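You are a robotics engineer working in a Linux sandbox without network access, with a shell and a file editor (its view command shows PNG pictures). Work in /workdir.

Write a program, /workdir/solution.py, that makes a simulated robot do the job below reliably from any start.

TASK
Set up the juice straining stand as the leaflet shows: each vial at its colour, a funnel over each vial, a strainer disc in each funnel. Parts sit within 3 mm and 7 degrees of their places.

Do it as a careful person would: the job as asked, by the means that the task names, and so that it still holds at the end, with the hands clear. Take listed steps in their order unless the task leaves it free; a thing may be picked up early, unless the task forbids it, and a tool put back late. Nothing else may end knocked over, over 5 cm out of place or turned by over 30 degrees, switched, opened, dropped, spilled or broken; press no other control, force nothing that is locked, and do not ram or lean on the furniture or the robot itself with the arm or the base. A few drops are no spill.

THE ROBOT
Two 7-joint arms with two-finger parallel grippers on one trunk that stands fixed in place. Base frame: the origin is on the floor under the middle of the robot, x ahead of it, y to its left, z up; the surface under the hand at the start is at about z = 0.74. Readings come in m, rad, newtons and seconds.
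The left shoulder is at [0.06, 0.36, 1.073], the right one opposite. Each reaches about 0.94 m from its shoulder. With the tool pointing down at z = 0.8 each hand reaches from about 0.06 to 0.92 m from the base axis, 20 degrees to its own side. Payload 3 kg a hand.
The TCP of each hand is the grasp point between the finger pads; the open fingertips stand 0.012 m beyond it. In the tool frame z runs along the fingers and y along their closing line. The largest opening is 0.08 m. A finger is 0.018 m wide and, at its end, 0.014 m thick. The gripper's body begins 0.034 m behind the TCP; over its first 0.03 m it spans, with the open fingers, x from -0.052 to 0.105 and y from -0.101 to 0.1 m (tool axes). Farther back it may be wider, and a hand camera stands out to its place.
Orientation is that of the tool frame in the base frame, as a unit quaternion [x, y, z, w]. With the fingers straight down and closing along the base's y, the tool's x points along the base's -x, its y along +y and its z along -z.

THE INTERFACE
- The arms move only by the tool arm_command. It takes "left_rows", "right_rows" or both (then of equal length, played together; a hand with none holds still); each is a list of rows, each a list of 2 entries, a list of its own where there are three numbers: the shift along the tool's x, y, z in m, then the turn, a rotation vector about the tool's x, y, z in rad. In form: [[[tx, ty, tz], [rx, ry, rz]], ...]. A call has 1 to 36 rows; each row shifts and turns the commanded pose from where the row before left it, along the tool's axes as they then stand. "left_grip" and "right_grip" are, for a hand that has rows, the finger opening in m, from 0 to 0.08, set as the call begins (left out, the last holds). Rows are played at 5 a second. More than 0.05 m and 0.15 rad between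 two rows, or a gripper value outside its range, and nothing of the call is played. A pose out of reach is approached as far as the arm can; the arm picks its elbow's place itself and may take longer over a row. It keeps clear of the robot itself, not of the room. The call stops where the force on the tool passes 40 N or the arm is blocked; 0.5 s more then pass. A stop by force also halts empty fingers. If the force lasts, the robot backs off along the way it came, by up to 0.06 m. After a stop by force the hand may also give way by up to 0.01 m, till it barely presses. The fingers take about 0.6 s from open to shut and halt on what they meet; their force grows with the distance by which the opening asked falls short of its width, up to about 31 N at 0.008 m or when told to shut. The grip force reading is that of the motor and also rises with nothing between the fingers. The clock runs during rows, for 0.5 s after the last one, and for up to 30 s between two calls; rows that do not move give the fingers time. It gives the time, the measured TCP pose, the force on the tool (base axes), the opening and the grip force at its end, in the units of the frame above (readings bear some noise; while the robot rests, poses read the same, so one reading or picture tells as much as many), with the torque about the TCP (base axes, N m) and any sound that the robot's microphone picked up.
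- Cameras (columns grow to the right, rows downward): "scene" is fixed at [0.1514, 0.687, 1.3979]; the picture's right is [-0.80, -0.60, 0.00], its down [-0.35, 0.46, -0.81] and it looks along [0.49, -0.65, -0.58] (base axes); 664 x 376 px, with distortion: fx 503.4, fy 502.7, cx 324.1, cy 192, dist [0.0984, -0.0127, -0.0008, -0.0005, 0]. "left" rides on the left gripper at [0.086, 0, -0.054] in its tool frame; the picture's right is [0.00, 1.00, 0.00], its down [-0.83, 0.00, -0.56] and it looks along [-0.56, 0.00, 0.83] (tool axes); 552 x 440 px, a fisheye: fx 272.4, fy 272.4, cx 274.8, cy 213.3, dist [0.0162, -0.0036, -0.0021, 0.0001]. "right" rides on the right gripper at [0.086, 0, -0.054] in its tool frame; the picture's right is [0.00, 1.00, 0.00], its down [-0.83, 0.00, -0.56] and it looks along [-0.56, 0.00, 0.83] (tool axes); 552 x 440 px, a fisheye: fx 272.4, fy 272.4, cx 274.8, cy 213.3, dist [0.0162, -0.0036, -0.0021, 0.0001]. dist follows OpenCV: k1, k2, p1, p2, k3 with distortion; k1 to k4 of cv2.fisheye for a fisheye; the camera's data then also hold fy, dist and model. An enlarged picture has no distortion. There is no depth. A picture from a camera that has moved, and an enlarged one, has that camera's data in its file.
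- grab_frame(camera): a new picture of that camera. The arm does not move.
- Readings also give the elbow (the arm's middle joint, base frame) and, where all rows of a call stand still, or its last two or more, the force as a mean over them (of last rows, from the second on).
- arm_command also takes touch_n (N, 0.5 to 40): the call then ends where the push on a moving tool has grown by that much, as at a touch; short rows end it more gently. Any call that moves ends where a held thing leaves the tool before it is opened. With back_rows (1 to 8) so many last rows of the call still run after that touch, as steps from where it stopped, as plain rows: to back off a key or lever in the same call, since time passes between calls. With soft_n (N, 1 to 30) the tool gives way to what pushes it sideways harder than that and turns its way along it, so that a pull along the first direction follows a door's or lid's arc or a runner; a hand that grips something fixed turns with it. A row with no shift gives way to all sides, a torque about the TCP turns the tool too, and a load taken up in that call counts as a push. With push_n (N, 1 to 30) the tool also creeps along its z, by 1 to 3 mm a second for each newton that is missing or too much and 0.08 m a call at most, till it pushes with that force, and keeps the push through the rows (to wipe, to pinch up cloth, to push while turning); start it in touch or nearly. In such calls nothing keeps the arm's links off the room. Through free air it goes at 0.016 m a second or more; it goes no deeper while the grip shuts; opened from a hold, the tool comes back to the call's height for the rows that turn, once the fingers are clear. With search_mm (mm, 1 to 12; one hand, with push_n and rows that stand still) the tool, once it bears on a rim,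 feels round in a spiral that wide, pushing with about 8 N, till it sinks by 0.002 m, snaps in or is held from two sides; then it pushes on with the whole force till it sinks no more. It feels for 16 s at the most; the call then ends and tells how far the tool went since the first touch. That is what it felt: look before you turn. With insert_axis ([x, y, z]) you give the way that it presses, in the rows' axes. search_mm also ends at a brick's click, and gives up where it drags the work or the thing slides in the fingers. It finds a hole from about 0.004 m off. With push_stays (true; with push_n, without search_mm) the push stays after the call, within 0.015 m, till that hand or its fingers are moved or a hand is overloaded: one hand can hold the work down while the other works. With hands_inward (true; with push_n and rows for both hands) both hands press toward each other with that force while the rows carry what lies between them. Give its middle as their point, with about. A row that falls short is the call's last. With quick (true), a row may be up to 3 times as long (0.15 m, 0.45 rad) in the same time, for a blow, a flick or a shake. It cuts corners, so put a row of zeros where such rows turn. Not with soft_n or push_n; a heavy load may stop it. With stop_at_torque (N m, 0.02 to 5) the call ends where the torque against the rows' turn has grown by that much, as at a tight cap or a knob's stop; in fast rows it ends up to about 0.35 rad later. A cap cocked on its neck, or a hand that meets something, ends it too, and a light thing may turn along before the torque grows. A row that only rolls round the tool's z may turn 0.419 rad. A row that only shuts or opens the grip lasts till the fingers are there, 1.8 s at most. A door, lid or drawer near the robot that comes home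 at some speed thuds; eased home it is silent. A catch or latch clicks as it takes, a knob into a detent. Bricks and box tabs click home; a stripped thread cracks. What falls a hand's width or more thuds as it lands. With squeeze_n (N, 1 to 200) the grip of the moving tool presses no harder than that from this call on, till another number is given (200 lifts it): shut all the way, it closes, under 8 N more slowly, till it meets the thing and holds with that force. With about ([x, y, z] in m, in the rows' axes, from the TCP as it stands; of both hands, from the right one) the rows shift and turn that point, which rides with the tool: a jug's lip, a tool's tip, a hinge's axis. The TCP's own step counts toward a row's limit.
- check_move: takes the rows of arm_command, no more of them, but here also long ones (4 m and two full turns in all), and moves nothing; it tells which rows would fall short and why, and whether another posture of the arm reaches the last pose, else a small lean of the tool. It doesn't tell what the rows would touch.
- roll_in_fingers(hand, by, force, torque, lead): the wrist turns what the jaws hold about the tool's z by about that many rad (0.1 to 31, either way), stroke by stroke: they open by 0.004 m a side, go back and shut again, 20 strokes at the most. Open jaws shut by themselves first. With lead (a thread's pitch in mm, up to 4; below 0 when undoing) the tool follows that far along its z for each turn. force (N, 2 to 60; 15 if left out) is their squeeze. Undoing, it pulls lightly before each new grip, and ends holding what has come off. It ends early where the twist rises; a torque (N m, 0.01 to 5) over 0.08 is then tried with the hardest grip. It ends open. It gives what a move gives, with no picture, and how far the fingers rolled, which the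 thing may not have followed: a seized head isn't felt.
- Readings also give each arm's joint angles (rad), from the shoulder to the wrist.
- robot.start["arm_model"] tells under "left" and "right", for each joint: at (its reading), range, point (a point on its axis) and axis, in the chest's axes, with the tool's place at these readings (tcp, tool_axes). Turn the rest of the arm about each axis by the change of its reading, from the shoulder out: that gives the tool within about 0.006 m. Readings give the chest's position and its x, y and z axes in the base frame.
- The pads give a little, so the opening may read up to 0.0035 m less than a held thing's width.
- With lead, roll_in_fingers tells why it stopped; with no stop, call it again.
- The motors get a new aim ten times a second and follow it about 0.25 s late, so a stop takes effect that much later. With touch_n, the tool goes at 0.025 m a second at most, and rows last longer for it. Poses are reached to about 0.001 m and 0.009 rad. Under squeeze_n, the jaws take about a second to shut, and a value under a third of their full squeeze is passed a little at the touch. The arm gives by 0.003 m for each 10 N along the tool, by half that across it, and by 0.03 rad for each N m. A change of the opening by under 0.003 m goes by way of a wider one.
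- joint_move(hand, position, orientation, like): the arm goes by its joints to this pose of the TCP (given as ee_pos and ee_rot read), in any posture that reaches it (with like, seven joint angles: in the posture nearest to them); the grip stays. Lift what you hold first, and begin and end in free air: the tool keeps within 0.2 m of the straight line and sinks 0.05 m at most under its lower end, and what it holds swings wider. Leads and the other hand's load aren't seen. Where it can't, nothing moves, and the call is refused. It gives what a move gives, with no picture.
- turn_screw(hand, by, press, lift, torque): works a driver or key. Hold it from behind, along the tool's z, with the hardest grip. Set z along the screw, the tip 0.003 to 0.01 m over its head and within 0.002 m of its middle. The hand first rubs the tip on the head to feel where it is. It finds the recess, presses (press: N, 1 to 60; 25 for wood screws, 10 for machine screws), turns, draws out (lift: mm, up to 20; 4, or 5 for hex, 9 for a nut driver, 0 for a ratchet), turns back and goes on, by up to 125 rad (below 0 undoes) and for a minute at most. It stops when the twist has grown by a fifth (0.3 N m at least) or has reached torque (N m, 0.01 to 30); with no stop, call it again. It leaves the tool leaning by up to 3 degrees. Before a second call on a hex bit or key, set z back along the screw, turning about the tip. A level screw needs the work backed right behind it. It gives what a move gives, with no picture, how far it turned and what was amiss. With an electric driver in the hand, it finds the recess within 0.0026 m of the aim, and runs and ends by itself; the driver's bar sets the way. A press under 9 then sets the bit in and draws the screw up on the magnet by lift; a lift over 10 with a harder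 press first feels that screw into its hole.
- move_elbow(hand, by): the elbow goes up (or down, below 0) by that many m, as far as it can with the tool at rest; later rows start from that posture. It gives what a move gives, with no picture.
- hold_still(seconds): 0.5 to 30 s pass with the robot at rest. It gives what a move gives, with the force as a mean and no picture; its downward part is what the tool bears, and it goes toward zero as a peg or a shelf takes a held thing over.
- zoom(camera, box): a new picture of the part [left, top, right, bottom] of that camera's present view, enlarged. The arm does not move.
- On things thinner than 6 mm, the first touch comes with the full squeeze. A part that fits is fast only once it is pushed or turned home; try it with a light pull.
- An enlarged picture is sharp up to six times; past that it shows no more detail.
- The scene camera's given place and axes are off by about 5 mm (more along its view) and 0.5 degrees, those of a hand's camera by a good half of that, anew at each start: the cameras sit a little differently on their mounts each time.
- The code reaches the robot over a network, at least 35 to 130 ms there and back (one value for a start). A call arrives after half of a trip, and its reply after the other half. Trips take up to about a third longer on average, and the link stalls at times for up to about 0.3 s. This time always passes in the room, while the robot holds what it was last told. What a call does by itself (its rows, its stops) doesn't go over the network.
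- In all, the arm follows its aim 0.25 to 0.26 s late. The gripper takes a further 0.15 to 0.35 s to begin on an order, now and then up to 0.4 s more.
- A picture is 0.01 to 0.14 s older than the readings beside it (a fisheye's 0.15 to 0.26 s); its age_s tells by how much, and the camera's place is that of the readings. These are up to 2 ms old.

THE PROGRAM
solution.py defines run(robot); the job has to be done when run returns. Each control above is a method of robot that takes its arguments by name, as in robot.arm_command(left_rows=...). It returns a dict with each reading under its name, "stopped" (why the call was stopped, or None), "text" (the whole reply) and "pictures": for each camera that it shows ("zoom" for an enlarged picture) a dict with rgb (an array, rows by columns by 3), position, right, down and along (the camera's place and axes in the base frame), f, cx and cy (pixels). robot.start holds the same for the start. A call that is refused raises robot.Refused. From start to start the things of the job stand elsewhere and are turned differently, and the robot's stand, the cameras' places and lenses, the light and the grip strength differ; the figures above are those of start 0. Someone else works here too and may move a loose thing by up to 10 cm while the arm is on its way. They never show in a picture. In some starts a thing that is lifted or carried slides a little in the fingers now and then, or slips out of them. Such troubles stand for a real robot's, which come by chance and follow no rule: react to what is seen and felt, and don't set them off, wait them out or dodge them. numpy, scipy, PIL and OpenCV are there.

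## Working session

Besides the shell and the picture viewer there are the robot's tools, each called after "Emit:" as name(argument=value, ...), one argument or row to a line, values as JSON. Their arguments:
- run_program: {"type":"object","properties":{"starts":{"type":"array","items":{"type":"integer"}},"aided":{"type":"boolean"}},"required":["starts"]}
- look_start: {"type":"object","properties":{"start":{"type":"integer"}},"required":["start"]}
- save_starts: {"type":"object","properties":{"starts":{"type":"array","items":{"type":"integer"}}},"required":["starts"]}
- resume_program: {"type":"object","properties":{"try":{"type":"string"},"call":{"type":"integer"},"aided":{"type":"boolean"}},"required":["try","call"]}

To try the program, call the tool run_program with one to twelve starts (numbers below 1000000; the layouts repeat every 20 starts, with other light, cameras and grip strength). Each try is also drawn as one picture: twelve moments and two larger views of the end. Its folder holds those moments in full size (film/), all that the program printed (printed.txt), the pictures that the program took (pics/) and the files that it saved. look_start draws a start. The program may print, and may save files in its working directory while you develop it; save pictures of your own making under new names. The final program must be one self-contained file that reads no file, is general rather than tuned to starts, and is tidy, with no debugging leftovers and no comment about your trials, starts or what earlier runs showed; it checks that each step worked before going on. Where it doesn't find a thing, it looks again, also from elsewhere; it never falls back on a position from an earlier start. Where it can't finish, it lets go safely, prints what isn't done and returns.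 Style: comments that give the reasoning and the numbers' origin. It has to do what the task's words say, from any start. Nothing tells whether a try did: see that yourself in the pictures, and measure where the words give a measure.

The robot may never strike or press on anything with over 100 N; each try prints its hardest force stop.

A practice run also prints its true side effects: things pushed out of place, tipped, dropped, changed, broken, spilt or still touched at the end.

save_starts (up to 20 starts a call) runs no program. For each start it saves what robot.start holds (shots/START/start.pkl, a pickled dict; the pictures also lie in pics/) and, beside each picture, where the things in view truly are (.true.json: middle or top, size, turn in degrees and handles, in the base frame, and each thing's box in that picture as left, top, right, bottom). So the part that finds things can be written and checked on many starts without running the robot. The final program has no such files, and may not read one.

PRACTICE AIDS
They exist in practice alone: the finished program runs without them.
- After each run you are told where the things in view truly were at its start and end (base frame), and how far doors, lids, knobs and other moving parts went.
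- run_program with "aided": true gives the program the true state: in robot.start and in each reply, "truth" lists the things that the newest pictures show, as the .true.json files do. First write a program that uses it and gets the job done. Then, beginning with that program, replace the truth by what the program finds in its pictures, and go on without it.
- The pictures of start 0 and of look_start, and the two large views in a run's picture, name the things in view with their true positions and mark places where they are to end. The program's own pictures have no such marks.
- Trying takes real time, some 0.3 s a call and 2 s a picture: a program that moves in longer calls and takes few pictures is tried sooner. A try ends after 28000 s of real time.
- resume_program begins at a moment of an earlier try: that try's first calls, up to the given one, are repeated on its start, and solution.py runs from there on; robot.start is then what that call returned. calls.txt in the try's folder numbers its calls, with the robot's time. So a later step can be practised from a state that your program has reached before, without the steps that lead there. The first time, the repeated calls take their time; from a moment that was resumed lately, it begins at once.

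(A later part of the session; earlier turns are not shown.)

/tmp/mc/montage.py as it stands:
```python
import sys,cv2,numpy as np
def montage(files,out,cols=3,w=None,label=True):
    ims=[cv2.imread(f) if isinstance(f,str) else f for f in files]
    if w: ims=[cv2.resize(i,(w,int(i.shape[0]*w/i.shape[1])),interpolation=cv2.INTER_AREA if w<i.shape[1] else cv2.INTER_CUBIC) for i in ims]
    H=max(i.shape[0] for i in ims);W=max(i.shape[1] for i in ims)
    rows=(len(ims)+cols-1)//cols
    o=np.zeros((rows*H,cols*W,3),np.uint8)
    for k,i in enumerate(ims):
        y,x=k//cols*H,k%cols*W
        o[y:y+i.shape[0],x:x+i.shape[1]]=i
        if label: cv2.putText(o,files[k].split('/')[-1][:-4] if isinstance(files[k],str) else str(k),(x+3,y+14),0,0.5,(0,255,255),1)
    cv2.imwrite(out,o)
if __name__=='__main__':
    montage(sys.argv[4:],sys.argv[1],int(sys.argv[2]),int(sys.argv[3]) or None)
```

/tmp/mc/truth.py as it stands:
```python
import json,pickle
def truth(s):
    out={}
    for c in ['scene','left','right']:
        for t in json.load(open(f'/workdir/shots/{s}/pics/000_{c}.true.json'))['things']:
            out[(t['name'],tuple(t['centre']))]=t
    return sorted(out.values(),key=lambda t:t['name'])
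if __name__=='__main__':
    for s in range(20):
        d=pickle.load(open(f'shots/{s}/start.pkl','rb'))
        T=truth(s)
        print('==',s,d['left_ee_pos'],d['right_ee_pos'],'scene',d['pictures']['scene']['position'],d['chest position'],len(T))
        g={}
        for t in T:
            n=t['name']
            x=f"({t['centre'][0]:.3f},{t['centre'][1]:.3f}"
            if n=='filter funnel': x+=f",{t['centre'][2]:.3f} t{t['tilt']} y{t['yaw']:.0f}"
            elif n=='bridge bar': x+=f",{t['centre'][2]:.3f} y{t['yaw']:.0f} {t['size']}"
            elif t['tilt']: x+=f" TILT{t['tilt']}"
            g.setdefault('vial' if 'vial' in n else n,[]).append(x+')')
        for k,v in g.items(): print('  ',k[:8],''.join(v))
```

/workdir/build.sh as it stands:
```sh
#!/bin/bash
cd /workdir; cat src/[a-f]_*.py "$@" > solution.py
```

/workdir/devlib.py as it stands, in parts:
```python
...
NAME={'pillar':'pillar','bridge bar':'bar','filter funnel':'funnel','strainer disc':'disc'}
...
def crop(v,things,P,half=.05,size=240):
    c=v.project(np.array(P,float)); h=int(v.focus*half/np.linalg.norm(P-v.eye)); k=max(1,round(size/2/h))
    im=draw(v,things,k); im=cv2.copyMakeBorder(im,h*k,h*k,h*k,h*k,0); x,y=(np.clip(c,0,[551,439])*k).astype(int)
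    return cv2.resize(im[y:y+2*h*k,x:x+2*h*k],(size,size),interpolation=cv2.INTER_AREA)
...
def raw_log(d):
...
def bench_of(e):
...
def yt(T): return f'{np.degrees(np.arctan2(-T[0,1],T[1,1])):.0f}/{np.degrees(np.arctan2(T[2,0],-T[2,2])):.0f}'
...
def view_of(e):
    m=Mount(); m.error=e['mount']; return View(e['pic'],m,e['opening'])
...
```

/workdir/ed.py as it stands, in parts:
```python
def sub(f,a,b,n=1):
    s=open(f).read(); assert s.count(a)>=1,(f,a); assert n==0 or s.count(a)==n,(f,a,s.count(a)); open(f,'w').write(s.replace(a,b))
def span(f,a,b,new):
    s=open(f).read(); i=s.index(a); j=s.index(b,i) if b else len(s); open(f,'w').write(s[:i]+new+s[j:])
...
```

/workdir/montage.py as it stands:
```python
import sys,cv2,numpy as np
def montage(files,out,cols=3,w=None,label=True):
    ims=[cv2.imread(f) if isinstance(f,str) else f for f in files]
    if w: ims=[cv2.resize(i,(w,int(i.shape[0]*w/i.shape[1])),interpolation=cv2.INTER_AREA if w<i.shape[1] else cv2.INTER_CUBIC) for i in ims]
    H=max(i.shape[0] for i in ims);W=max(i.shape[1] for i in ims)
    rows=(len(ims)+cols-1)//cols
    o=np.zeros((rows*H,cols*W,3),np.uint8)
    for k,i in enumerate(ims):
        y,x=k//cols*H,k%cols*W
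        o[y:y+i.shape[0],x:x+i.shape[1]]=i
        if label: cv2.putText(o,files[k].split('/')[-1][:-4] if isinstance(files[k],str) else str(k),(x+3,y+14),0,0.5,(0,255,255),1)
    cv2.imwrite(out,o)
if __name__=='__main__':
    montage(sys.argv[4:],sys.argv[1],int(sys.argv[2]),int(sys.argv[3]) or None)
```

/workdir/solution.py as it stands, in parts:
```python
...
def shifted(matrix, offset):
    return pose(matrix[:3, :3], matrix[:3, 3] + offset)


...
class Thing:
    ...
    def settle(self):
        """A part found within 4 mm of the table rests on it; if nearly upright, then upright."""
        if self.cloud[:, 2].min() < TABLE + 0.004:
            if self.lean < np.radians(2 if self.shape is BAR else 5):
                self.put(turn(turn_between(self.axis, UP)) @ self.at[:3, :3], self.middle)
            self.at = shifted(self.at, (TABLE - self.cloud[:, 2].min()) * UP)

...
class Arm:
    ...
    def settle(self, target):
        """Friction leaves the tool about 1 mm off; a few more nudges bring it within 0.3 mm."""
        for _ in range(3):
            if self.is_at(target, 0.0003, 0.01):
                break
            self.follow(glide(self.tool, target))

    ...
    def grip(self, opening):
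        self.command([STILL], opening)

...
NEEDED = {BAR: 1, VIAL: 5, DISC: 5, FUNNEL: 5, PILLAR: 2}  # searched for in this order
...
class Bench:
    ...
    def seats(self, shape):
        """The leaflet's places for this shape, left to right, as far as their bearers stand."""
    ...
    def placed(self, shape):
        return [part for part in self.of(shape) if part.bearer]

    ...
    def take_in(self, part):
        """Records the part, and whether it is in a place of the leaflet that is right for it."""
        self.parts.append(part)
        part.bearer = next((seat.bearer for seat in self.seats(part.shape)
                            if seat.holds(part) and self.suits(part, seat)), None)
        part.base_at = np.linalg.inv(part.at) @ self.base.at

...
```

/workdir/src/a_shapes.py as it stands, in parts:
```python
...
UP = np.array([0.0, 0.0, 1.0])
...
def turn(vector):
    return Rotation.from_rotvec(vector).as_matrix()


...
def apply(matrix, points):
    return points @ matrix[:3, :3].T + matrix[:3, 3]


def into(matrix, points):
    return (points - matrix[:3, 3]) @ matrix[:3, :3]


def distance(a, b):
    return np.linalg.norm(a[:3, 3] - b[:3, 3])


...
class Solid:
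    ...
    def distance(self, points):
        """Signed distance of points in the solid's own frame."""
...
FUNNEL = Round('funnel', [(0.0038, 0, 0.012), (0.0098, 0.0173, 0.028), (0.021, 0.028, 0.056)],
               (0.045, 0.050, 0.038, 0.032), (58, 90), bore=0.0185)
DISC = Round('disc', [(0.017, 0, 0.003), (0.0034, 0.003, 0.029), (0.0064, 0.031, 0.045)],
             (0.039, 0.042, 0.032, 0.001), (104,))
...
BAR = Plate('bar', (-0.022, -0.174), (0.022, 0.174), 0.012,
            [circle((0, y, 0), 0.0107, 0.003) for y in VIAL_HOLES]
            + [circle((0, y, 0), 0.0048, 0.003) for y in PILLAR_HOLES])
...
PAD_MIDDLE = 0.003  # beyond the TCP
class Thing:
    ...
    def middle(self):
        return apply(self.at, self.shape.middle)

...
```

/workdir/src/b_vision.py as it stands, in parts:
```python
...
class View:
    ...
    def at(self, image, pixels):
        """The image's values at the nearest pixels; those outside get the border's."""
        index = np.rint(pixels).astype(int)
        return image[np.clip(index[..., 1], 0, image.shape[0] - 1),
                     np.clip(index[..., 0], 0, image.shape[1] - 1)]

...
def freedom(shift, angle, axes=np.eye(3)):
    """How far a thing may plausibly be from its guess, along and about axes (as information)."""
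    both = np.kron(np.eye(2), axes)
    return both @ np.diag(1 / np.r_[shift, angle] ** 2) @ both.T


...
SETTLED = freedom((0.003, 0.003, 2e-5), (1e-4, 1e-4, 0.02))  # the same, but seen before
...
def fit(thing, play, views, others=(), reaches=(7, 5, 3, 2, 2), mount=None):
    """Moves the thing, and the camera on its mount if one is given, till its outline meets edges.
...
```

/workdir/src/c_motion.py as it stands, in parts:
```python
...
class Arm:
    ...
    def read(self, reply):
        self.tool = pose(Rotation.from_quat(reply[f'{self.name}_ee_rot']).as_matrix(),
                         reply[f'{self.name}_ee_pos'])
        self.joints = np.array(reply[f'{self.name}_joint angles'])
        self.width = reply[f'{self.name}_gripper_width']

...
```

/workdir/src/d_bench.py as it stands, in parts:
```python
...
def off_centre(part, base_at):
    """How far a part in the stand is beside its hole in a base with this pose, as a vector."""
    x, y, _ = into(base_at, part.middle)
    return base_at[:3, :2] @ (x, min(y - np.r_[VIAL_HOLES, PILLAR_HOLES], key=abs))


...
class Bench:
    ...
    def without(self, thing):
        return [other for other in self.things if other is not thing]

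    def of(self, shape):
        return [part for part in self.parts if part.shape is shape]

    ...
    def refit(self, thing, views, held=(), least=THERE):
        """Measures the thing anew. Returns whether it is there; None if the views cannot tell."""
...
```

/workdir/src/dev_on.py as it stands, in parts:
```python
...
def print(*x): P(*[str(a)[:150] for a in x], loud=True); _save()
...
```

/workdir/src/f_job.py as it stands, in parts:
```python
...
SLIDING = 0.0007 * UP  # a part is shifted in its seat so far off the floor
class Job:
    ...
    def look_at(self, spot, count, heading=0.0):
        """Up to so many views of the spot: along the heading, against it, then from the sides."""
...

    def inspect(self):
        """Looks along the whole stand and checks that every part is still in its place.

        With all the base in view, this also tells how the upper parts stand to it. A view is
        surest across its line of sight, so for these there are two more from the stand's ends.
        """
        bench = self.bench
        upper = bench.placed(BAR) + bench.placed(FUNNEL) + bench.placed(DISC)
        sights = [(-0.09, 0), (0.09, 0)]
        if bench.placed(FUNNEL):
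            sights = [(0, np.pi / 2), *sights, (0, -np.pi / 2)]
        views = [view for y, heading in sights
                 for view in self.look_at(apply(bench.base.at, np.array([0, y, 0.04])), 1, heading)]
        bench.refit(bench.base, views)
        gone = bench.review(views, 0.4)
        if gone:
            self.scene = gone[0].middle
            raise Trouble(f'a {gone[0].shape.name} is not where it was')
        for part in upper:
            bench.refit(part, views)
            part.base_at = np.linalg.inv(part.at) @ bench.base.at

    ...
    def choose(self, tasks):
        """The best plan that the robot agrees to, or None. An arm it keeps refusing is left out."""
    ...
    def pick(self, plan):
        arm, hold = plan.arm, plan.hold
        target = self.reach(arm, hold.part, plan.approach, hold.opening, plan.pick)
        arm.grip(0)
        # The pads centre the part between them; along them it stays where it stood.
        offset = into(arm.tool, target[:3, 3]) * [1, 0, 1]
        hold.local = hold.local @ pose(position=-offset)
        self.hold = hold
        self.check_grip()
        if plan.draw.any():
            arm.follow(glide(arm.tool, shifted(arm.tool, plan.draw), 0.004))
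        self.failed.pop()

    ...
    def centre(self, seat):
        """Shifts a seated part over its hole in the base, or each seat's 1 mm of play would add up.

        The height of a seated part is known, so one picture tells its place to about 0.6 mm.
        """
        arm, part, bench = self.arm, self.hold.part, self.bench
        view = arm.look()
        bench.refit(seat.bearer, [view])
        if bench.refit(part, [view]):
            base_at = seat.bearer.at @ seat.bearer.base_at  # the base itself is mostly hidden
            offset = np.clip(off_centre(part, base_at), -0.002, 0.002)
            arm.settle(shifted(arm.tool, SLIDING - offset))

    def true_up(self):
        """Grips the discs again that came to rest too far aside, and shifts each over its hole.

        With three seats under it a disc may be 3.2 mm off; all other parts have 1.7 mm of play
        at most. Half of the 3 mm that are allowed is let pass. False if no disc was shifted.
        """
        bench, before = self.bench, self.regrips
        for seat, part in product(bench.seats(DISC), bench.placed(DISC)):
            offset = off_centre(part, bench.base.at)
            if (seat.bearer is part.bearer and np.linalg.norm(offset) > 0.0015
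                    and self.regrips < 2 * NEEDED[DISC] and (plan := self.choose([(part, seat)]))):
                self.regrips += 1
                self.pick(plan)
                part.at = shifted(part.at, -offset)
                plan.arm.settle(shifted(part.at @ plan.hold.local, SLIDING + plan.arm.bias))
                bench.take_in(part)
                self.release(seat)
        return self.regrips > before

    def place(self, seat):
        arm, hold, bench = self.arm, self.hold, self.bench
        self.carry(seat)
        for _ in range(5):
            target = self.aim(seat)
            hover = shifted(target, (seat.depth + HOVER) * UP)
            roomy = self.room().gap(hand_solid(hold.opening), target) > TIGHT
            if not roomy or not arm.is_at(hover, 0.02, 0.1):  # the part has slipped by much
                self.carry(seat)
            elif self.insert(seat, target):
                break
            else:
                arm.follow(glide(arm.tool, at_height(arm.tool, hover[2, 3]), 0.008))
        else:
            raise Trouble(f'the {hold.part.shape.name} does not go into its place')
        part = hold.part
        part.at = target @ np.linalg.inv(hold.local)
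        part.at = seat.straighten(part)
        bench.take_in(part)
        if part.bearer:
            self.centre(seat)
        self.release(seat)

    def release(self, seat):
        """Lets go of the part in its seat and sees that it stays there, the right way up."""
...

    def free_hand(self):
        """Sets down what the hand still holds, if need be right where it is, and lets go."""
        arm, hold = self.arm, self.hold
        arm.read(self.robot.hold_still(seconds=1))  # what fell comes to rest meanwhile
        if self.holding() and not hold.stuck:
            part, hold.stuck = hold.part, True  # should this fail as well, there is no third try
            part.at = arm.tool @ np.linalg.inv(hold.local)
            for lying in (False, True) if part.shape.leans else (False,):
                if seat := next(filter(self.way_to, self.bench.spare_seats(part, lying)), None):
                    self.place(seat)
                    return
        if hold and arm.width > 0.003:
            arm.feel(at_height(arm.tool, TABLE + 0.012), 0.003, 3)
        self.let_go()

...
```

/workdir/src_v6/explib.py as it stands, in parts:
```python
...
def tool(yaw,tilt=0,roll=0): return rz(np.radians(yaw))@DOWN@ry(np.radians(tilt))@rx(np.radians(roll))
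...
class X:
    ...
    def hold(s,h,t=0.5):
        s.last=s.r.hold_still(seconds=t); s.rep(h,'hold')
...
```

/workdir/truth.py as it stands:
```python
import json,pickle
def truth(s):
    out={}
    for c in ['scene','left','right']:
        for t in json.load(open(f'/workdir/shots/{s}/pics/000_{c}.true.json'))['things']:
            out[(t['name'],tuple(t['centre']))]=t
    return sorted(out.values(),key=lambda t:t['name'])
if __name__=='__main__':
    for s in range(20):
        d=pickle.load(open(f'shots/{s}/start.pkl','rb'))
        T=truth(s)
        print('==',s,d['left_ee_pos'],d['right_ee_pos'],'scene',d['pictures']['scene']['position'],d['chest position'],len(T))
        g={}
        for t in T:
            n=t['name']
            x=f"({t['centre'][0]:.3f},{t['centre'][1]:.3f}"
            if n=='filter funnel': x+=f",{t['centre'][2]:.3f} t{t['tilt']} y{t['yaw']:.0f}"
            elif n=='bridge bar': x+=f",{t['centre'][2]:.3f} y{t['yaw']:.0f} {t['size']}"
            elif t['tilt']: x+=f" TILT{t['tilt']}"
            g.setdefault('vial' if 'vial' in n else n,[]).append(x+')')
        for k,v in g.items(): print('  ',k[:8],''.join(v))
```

```bash
cd /workdir; export OMP_NUM_THREADS=1 OPENBLAS_NUM_THREADS=1; ./build.sh; grep -h "TRUTH" runs/019_start*/dbg.txt | grep -iv "vial\|pillar\|disc\|funnel'\|bar'" | cut -c8-200 | sort -u | head -20; cat > t61.py <<'EOF'
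from devlib import *
import re,ast
np.set_printoptions(precision=2)
R={}
for s in (141,145,150,157,149,142):
    L=raw_log(f'019_start{s}'); txt=open(f'runs/019_start{s}/dbg.txt').read()
    a,b=map(int,re.findall(r'inspect (\d+) (\d+)',txt)[-1])
    tr={(t['name'],tuple(t['centre'])) for t in map(ast.literal_eval,re.findall(r'TRUTH (.*)',txt))}
    V=[view_of(e) for e in L[a:]]; B0=bench_of(L[-1])
    print(s,[(L[a+i]['cam'],yt(v.tool),(into(B0.base.at,v.eye)[:2]*100).round().tolist()) for i,v in enumerate(V)])
    nom=np.round((B0.base.at[:2,3]-(0.01,0))/0.05)*.05+(0.01,0)
    sets={'insp':V[:4],'front':V[1:3],'ends':[V[0],V[3]],'back':V[4:6],'far':V[6:8],'over':V[8:10],'f+b':V[1:3]+V[4:6],'all':V}
    for k,vs in sets.items():
        B=bench_of(L[-1]); fit(B.base,SETTLED,vs,B.without(B.base)); o=[]
        R.setdefault((k,'base'),[]).append(np.r_[(B.base.at[:2,3]-nom)*1e3,0,0])
        for sh in (BAR,FUNNEL,DISC):
            for p in sorted(B.of(sh),key=lambda p:-p.middle[1]):
                fit(p,SETTLED,vs,B.without(p)); e=off_centre(p,B.base.at)[:2]*1e3
                t=[np.array(c) for n,c in tr if NAME.get(n)==sh.name and abs(c[1]-p.middle[1])<.01]
                te=(t[0][:2]-nom)*1e3 if t else np.full(2,np.nan); te[1]-=np.round(te[1]/56)*56
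                R.setdefault((k,sh.name),[]).append(np.r_[e,te])
    B=bench_of(L[-1]); z=[]
    for p in [B.base]+B.of(BAR)+B.of(FUNNEL)+B.of(DISC):
        z0=p.middle[2]; fit(p,freedom((.003,)*3,(1e-4,1e-4,.02)),V,B.without(p)); z.append((p.middle[2]-z0)*1e3)
    print('  dz',np.array(z))
for (k,n),v in sorted(R.items(),key=lambda kv:kv[0][1]):
    v=np.array(v); d=v[:,:2]-v[:,2:]; a=v[:,:2]-np.array(R['all',n])[:,:2]
    print(n,k,'vs truth',np.nanmean(d,0),np.nanstd(d,0),'vs all',a.mean(0),a.std(0),np.abs(a).max(0))
EOF
python t61.py
```

```text
141 [(1, '90/4', [-0.0, -14.0]), (1, '-0/4', [-14.0, -9.0]), (1, '0/4', [-14.0, 9.0]), (1, '-40/15', [-0.0, 14.0]), (1, '180/4', [14.0, 9.0]), (1, '180/4', [14.0, -9.0]), (1, '-40/15', [-0.0, 24.0]), (1, '90/4', [-0.0, -24.0]), (1, '-0/4', [-1.0, -8.0]), (1, '-0/4', [-1.0, 8.0])]
  dz [0.15 0.24 0.56 0.45 0.51 0.52 0.52 0.23 0.28 0.13 0.28 0.27]
145 [(1, '90/4', [0.0, -14.0]), (1, '0/4', [-14.0, -9.0]), (1, '-0/4', [-14.0, 9.0]), (1, '-40/15', [0.0, 14.0]), (1, '180/4', [14.0, 9.0]), (1, '180/4', [14.0, -9.0]), (1, '-140/15', [-0.0, 24.0]), (1, '90/4', [-0.0, -24.0]), (1, '0/4', [-1.0, -8.0]), (1, '-0/4', [-1.0, 8.0])]
  dz [0.03 0.06 0.47 0.38 0.31 0.31 0.33 0.33 0.38 0.28 0.27 0.12]
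150 [(0, '90/4', [-0.0, -14.0]), (0, '0/4', [-14.0, -9.0]), (0, '0/4', [-14.0, 9.0]), (0, '-90/4', [0.0, 14.0]), (0, '180/4', [14.0, 9.0]), (0, '180/4', [14.0, -9.0]), (0, '-90/4', [0.0, 24.0]), (0, '140/15', [-0.0, -24.0]), (0, '0/4', [-1.0, -8.0]), (0, '-0/4', [-1.0, 8.0])]
  dz [ 0.04  0.28  0.61  0.58  0.59  0.57  0.7   0.13 -0.    0.43  0.3   0.47]
157 [(1, '90/4', [0.0, -14.0]), (1, '0/4', [-14.0, -9.0]), (1, '-0/4', [-14.0, 9.0]), (1, '-40/15', [0.0, 14.0]), (1, '-180/4', [14.0, 9.0]), (1, '-180/4', [14.0, -9.0]), (1, '-140/15', [0.0, 24.0]), (1, '90/4', [0.0, -24.0]), (1, '-0/4', [-1.0, -8.0]), (1, '-0/4', [-1.0, 8.0])]
  dz [-0.42 -0.1   0.21  0.12  0.11  0.05  0.08 -0.03 -0.27  0.08  0.12 -0.54]
149 [(0, '140/15', [-0.0, -14.0]), (0, '-0/4', [-14.0, -9.0]), (0, '0/4', [-14.0, 9.0]), (0, '-90/4', [0.0, 14.0]), (0, '-180/4', [14.0, 9.0]), (0, '180/4', [14.0, -9.0]), (0, '-90/4', [0.0, 24.0]), (0, '140/15', [0.0, -24.0]), (0, '-0/4', [-1.0, -8.0]), (0, '-0/4', [-1.0, 8.0])]
  dz [0.27 0.15 0.59 0.51 0.38 0.33 0.29 0.21 0.11 0.25 0.43 0.36]
142 [(0, '140/15', [0.0, -14.0]), (0, '0/4', [-14.0, -9.0]), (0, '-0/4', [-14.0, 9.0]), (0, '-90/4', [-0.0, 14.0]), (0, '180/4', [14.0, 9.0]), (0, '180/4', [14.0, -9.0]), (0, '-90/4', [-0.0, 24.0]), (0, '140/15', [0.0, -24.0]), (0, '-0/4', [-1.0, -8.0]), (0, '-0/4', [-1.0, 8.0])]
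  dz [0.22 0.22 0.62 0.53 0.49 0.47 0.54 0.08 0.33 0.14 0.11 0.02]
bar insp vs truth [0.77 0.19] [0.19 0.21] vs all [-0.04  0.13] [0.06 0.04] [0.14 0.18]
bar front vs truth [0.77 0.3 ] [0.32 0.25] vs all [-0.04  0.24] [0.15 0.11] [0.26 0.46]
bar ends vs truth [0.81 0.02] [0.13 0.31] vs all [-0.   -0.04] [0.1  0.21] [0.15 0.33]
bar back vs truth [ 0.75 -0.19] [0.13 0.19] vs all [-0.06 -0.25] [0.17 0.1 ] [0.3  0.43]
bar far vs truth [0.81 0.07] [0.15 0.28] vs all [0.   0.01] [0.11 0.2 ] [0.2  0.31]
bar over vs truth [0.97 0.09] [0.3  0.25] vs all [0.16 0.03] [0.14 0.13] [0.34 0.21]
bar f+b vs truth [0.68 0.08] [0.2  0.25] vs all [-0.13  0.02] [0.1  0.08] [0.24 0.18]
bar all vs truth [0.81 0.06] [0.2  0.24] vs all [0. 0.] [0. 0.] [0. 0.]
base insp vs truth [-0.08  0.1 ] [0.18 0.48] vs all [ 0.08 -0.09] [0.07 0.1 ] [0.14 0.24]
base front vs truth [-0.01  0.11] [0.18 0.46] vs all [ 0.15 -0.08] [0.15 0.11] [0.36 0.25]
base ends vs truth [-0.14  0.16] [0.21 0.67] vs all [ 0.02 -0.03] [0.06 0.32] [0.09 0.58]
base back vs truth [-0.51  0.32] [0.38 0.47] vs all [-0.35  0.13] [0.18 0.1 ] [0.62 0.28]
base far vs truth [-0.11  0.1 ] [0.21 0.56] vs all [ 0.05 -0.09] [0.04 0.19] [0.09 0.34]
base over vs truth [-0.17  0.25] [0.3  0.48] vs all [-0.02  0.07] [0.19 0.09] [0.37 0.16]
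base f+b vs truth [-0.2  0.2] [0.22 0.45] vs all [-0.04  0.01] [0.09 0.05] [0.2  0.07]
base all vs truth [-0.16  0.19] [0.21 0.47] vs all [0. 0.] [0. 0.] [0. 0.]
disc insp vs truth [0.73 0.42] [0.33 0.32] vs all [-0.06  0.15] [0.13 0.13] [0.37 0.45]
disc front vs truth [0.69 0.46] [0.31 0.35] vs all [-0.09  0.17] [0.16 0.16] [0.41 0.47]
disc ends vs truth [0.8  0.38] [0.36 0.4 ] vs all [-0.    0.11] [0.2  0.33] [0.42 0.74]
disc back vs truth [0.97 0.11] [0.41 0.58] vs all [ 0.22 -0.21] [0.22 0.37] [0.62 0.89]
disc far vs truth [0.76 0.43] [0.32 0.69] vs all [0.04 0.24] [0.24 0.62] [0.71 1.23]
disc over vs truth [0.8 0.3] [0.32 0.53] vs all [0.03 0.01] [0.19 0.32] [0.62 1.46]
disc f+b vs truth [0.78 0.25] [0.33 0.37] vs all [ 0.03 -0.04] [0.13 0.12] [0.32 0.27]
disc all vs truth [0.76 0.28] [0.3  0.33] vs all [0. 0.] [0. 0.] [0. 0.]
funnel insp vs truth [0.74 0.5 ] [0.29 0.38] vs all [-0.04  0.13] [0.06 0.1 ] [0.14 0.28]
funnel front vs truth [0.84 0.52] [0.33 0.4 ] vs all [0.06 0.16] [0.13 0.13] [0.35 0.5 ]
funnel ends vs truth [0.72 0.36] [0.3  0.42] vs all [-0.05 -0.01] [0.1  0.26] [0.25 0.55]
funnel back vs truth [0.87 0.09] [0.35 0.42] vs all [ 0.08 -0.28] [0.16 0.18] [0.41 0.6 ]
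funnel far vs truth [0.76 0.28] [0.32 0.4 ] vs all [-0.02 -0.08] [0.17 0.29] [0.42 0.79]
funnel over vs truth [0.84 0.37] [0.3  0.36] vs all [0.05 0.01] [0.13 0.13] [0.27 0.27]
funnel f+b vs truth [0.79 0.33] [0.31 0.38] vs all [ 0.   -0.04] [0.12 0.09] [0.41 0.25]
funnel all vs truth [0.78 0.36] [0.3  0.35] vs all [0. 0.] [0. 0.] [0. 0.]
```

```bash
cd /workdir; export OMP_NUM_THREADS=1 OPENBLAS_NUM_THREADS=1; cat > t62.py <<'EOF'
from devlib import *
import re
np.set_printoptions(precision=1)
R=[];ims=[]
for s in (141,145,150,157,149,142):
    L=raw_log(f'019_start{s}'); txt=open(f'runs/019_start{s}/dbg.txt').read()
    m=re.search(r'inspect (\d+) (\d+) .* d\(',txt); a,b=int(m[1]),int(m[2]); F=bench_of(L[b]); txt=txt[:m.start()]
    for m in re.finditer(r'moved \((.*?)\).*\n(?:.*refit.*\n)*.*placed disc .* view (\d+)',txt):
        n=int(m[2])-1; mv=np.array(m[1].split(),float)*1e-3; e=L[n]; v=view_of(e); B=bench_of(e); d=B.parts[-1]; assert d.shape is DISC
        fin=min(F.of(DISC),key=lambda p:distance(p.at,d.at)); f=d.bearer; f0=f.at[:3,3].copy()
        B.refit(f,[v]); B.refit(d,[v])
        held=v.tool@np.linalg.inv(e['held'][0][1])
        ax=turn(np.arctan2(-v.tool[0,1],v.tool[1,1])*UP)
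        g=lambda p:((p+mv-fin.at[:3,3])@ax*1e3)
        knob=apply(v.tool,PAD_MIDDLE*UP)
        r=np.r_[g(d.at[:3,3])[:2],g(held[:3,3]),g(knob)[:2],((f.at[:3,3]-f0)@ax*1e3)[:2],(mv@ax*1e3)]
        R.append(r); print(s,n,yt(v.tool),'fit',r[:2],'held',r[2:5],'pads',r[5:7],'funnel',r[7:9],'mv',r[9:],'rel',((fin.at-fin.bearer.at)[:3,3]@ax*1e3)[:2])
        if len(ims)<8 and n%3==0: ims.append(crop(v,[d,f],d.middle-.01*UP,.035,400))
R=np.array(R); np.set_printoptions(precision=2); print(R.mean(0)); print(R.std(0))
cv2.imwrite('view/a.png',np.vstack([np.hstack(ims[:3]),np.hstack(ims[3:6])]))
EOF
python t62.py
```

```text
141 76 15/11 fit [ 1.6 -0.3] held [ 1.4 -0.3  1.2] pads [ 2.3 -1.2] funnel [0.5 0.1] mv [-0.8  2.   0.6] rel [-1.1  0.3]
141 80 15/30 fit [-0.2  0.2] held [ 0.9 -0.1 -0.5] pads [ 1.7 -0.5] funnel [-0.9  0.3] mv [ 0.9 -0.   0.7] rel [0.2 1.1]
141 84 15/32 fit [1.3 0.7] held [0.9 0.2 2.2] pads [ 1.9 -0.3] funnel [0.2 0.1] mv [-1.2  0.8  1. ] rel [-0.8 -0. ]
141 88 -30/1 fit [ 0.9 -0.4] held [ 0.8 -0.7  1.9] pads [ 1.4 -1.4] funnel [-0.3 -0.2] mv [-0.4  0.8  1.3] rel [-1.1 -0.3]
141 92 0/39 fit [-0.5 -0. ] held [-0.  -0.3  1.1] pads [-1.6 -0.6] funnel [-0.2  0.5] mv [-1.3  0.5  1.2] rel [-0.2  0.7]
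145 80 -15/-0 fit [0.2 0.3] held [ 0.6 -0.1  2. ] pads [ 1.6 -0.6] funnel [ 0. -0.] mv [-0.8  0.6  0.9] rel [-0.6  0.9]
145 84 -15/1 fit [1.3 0.2] held [ 0.6 -0.1  1.6] pads [ 0.7 -0.6] funnel [-1.3 -0.5] mv [-2.5  1.1  1.1] rel [-1.1  0.1]
145 88 -15/1 fit [ 1.1 -0.1] held [ 0.9 -0.4  0.6] pads [ 1.1 -0.9] funnel [-0.5  0.1] mv [-1.6  1.1 -0.1] rel [-0.7  0.8]
145 92 -15/2 fit [ 1.7 -0.1] held [ 1.  -0.4  1.6] pads [ 1.6 -0.8] funnel [-0.4 -0.4] mv [-0.2  1.5  0.9] rel [-0.5  0.5]
145 96 -15/2 fit [0.6 0.5] held [ 0.3 -0.   1.6] pads [ 1.5 -0.2] funnel [-1.6  0.4] mv [-0.4  0.5  1. ] rel [-1.2 -0.1]
150 83 60/-0 fit [2.3 1. ] held [1.8 0.7 0.9] pads [4.3 0.5] funnel [ 2.4 -0.8] mv [-1.   1.6  0.1] rel [ 0.9 -0.5]
150 87 45/-10 fit [ 1. -0.] held [1.2 0.6 1.5] pads [0.2 0. ] funnel [0.1 0. ] mv [1.6 1.6 0.6] rel [-0.4  0.9]
150 91 45/0 fit [0.  0.6] held [0.4 0.1 1.4] pads [ 2.4 -0.2] funnel [-0.   0.3] mv [1.8 1.8 0.5] rel [0.9 1.2]
150 95 45/1 fit [1.6 0. ] held [ 2.3 -0.3  0.9] pads [ 1.7 -0.7] funnel [-0.2  0.8] mv [0.6 0.6 1. ] rel [0.1 1. ]
150 99 60/2 fit [1.4 0.3] held [ 1.5 -0.1  1.2] pads [ 3.2 -0.4] funnel [-0.3  0.6] mv [1.3 0.7 1.2] rel [0.8 0.2]
157 89 -45/2 fit [0.  0.3] held [0.1 0.6 1.1] pads [2.3 0.6] funnel [-0.9  0.1] mv [-2.5  0.4  0.9] rel [-0.5  0.5]
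157 93 -45/2 fit [2.4 0.2] held [2.2 0.3 1.3] pads [0.9 0.2] funnel [-0.1  0.2] mv [-2.3 -0.   1. ] rel [-0.7  0.5]
157 97 -31/2 fit [ 1.1 -0.1] held [ 0.8 -0.1  1. ] pads [0.5 0. ] funnel [-0.8  0.2] mv [-2.1  1.3  0.8] rel [-1.4  0.4]
157 101 -1/0 fit [-0.1 -0.7] held [ 0.6 -0.5  1.2] pads [ 2.6 -0.7] funnel [-0.1  0.1] mv [1.3 1.4 0.4] rel [0.5 0.4]
157 105 0/1 fit [-0.1 -0.5] held [ 0.6 -0.2  0.6] pads [ 2.9 -0.5] funnel [-1.2  0.7] mv [-1.2 -0.1  0. ] rel [-0.9  0.6]
149 79 -150/0 fit [-0.9  1.7] held [0.  1.3 1.8] pads [-0.9  1.1] funnel [-0.1  0.4] mv [-1.   0.3  1. ] rel [ 0.3 -0.8]
149 83 -180/2 fit [1.5 1. ] held [1.5 0.3 1.3] pads [0.6 0.2] funnel [0.5 0.1] mv [ 0.9 -0.6  1.1] rel [-0.7 -1.1]
149 87 -180/1 fit [1.2 1.1] held [1.4 0.6 1.4] pads [1.  0.4] funnel [-0.1 -0.3] mv [ 1.  -0.8  0.8] rel [-0.6 -0.9]
149 91 -180/1 fit [1.  1.3] held [0.9 0.8 1.1] pads [-0.6  0.4] funnel [ 0.1 -0.5] mv [-0.3 -0.2  1. ] rel [-0.9 -0.5]
149 95 180/1 fit [0.8 0.8] held [1.1 0.2 1.3] pads [ 1.7 -0.1] funnel [-1.1  0.7] mv [-0.3  0.6  1.1] rel [-0.5 -0.8]
142 79 0/1 fit [1.9 1.1] held [1.3 0.5 0.8] pads [0.8 0.6] funnel [-0.4 -0.6] mv [-1.9  1.6  0.2] rel [-1.3  0.1]
142 83 0/2 fit [2.3 0.9] held [1.7 0.3 1.1] pads [2.3 0.4] funnel [-0.  -0.2] mv [-2.5  0.7  0.3] rel [-1.6 -0.1]
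142 87 0/2 fit [-0.   0.3] held [ 0.  -0.3  0.5] pads [-0.1 -0.9] funnel [-1.1 -0.1] mv [-1.7  1.2  0.3] rel [-1.  0.]
142 91 15/-0 fit [-0.8  0.2] held [-0.1 -0.3  1.7] pads [ 0.6 -1.1] funnel [0.1 0.9] mv [1.4 1.7 0.8] rel [0.5 1.6]
142 95 -75/-0 fit [2.4 1.3] held [2.  0.8 2.2] pads [2.5 0.4] funnel [-0.1  0.2] mv [-2.4 -0.8  1.3] rel [-1.6 -0.9]
[ 0.9   0.39  0.97  0.1   1.25  1.37 -0.22 -0.26  0.1  -0.58  0.74  0.77]
[0.94 0.59 0.65 0.47 0.54 1.23 0.61 0.72 0.42 1.36 0.76 0.39]
```

View /workdir/view/a.png

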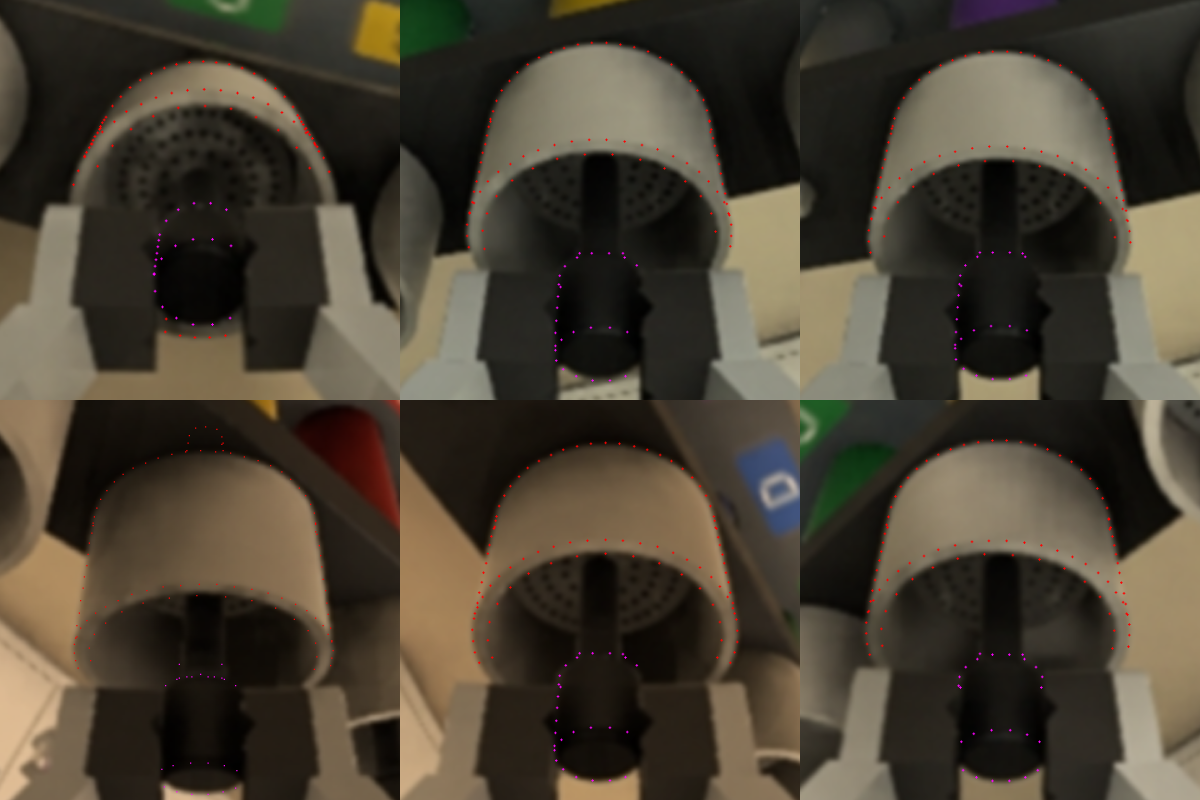

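```bash
cd /workdir; cat > e17.py <<'EOF'
from ed import *
span(F,"    def inspect(self):","        bench.refit(bench.base, views)\n        gone",'''    def inspect(self):
        """Looks along the whole stand and checks that every part is still in its place.

        With all the base in view, this also tells to 0.3 mm how the upper parts stand to it.
        """
        bench = self.bench
        views = [view for y in (-0.09, 0.09)
                 for view in self.look_at(apply(bench.base.at, np.array([0, y, 0.04])), 1)]
''')
sub(F,"        for part in upper:\n","        for part in bench.placed(BAR) + bench.placed(FUNNEL) + bench.placed(DISC):\n")
span(F,"    def true_up(self):","    def place(self, seat):","")
sub(F,"    def free_hand(self):",'''    def true_up(self):
        """Grips the discs again that came to rest too far aside, and shifts each over its hole.

        With four seats under it a disc has 3.2 mm of play, any other part 1.7 mm at most. Up to
        1.8 mm leaves 1.2 mm of the allowance for the error of measuring. False if none was shifted.
        """
        bench, before = self.bench, self.regrips
        for seat, part in product(bench.seats(DISC), bench.placed(DISC)):
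            offset = off_centre(part, bench.base.at)
            if (seat.bearer is part.bearer and np.linalg.norm(offset) > 0.0018
                    and self.regrips < 2 * NEEDED[DISC] and (plan := self.choose([(part, seat)]))):
                self.regrips += 1
                self.pick(plan)
                arm, part.at = plan.arm, shifted(part.at, -offset)
                way = (part.at - arm.tool @ np.linalg.inv(plan.hold.local))[:3, 3]
                arm.settle(shifted(arm.tool, way + arm.bias + SLIDING))
                bench.take_in(part)
                self.release(seat)
        return self.regrips > before

    def free_hand(self):''')
sub(F,"""        arm.grip(0)
""","""        if hold.part.bearer:  # or the closing pads would drag what bears it aside
            arm.settle(target)
        arm.grip(0)
""")
sub(F,"so one picture tells its place to about 0.6 mm.","so one picture tells its place to about 1 mm.")
EOF
python e17.py; ./build.sh; awk 'length>100' solution.py; python lint.py solution.py; sed -n '/def place/,/def let_go/p' src/f_job.py; ./build.sh src/dev_on.py
```

```text
unused def run
2297 lines
    def place(self, seat):
        arm, hold, bench = self.arm, self.hold, self.bench
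        self.carry(seat)
        for _ in range(5):
            target = self.aim(seat)
            hover = shifted(target, (seat.depth + HOVER) * UP)
            roomy = self.room().gap(hand_solid(hold.opening), target) > TIGHT
            if not roomy or not arm.is_at(hover, 0.02, 0.1):  # the part has slipped by much
                self.carry(seat)
            elif self.insert(seat, target):
                break
            else:
                arm.follow(glide(arm.tool, at_height(arm.tool, hover[2, 3]), 0.008))
        else:
            raise Trouble(f'the {hold.part.shape.name} does not go into its place')
        part = hold.part
        part.at = target @ np.linalg.inv(hold.local)
        part.at = seat.straighten(part)
        bench.take_in(part)
        if part.bearer:
            self.centre(seat)
        self.release(seat)

    def release(self, seat):
        """Lets go of the part in its seat and sees that it stays there, the right way up."""
        arm, part, bench = self.arm, self.hold.part, self.bench
        self.let_go()
        views = [arm.look()]
        if part.shape is VIAL and openness(part, views, bench.without(part)) < 0.1:
            views += self.look_at(part.middle, 2)  # a slanted hand does not see into it
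        bench.refit(seat.bearer, views)
        there = bench.refit(part, views)
        tell_ends(part, views, bench.without(part))
        if there is False or part.bearer and not seat.holds(part):
            bench.forget(part)
            raise Trouble(f'the {part.shape.name} did not stay in its place')

    def let_go(self):
```

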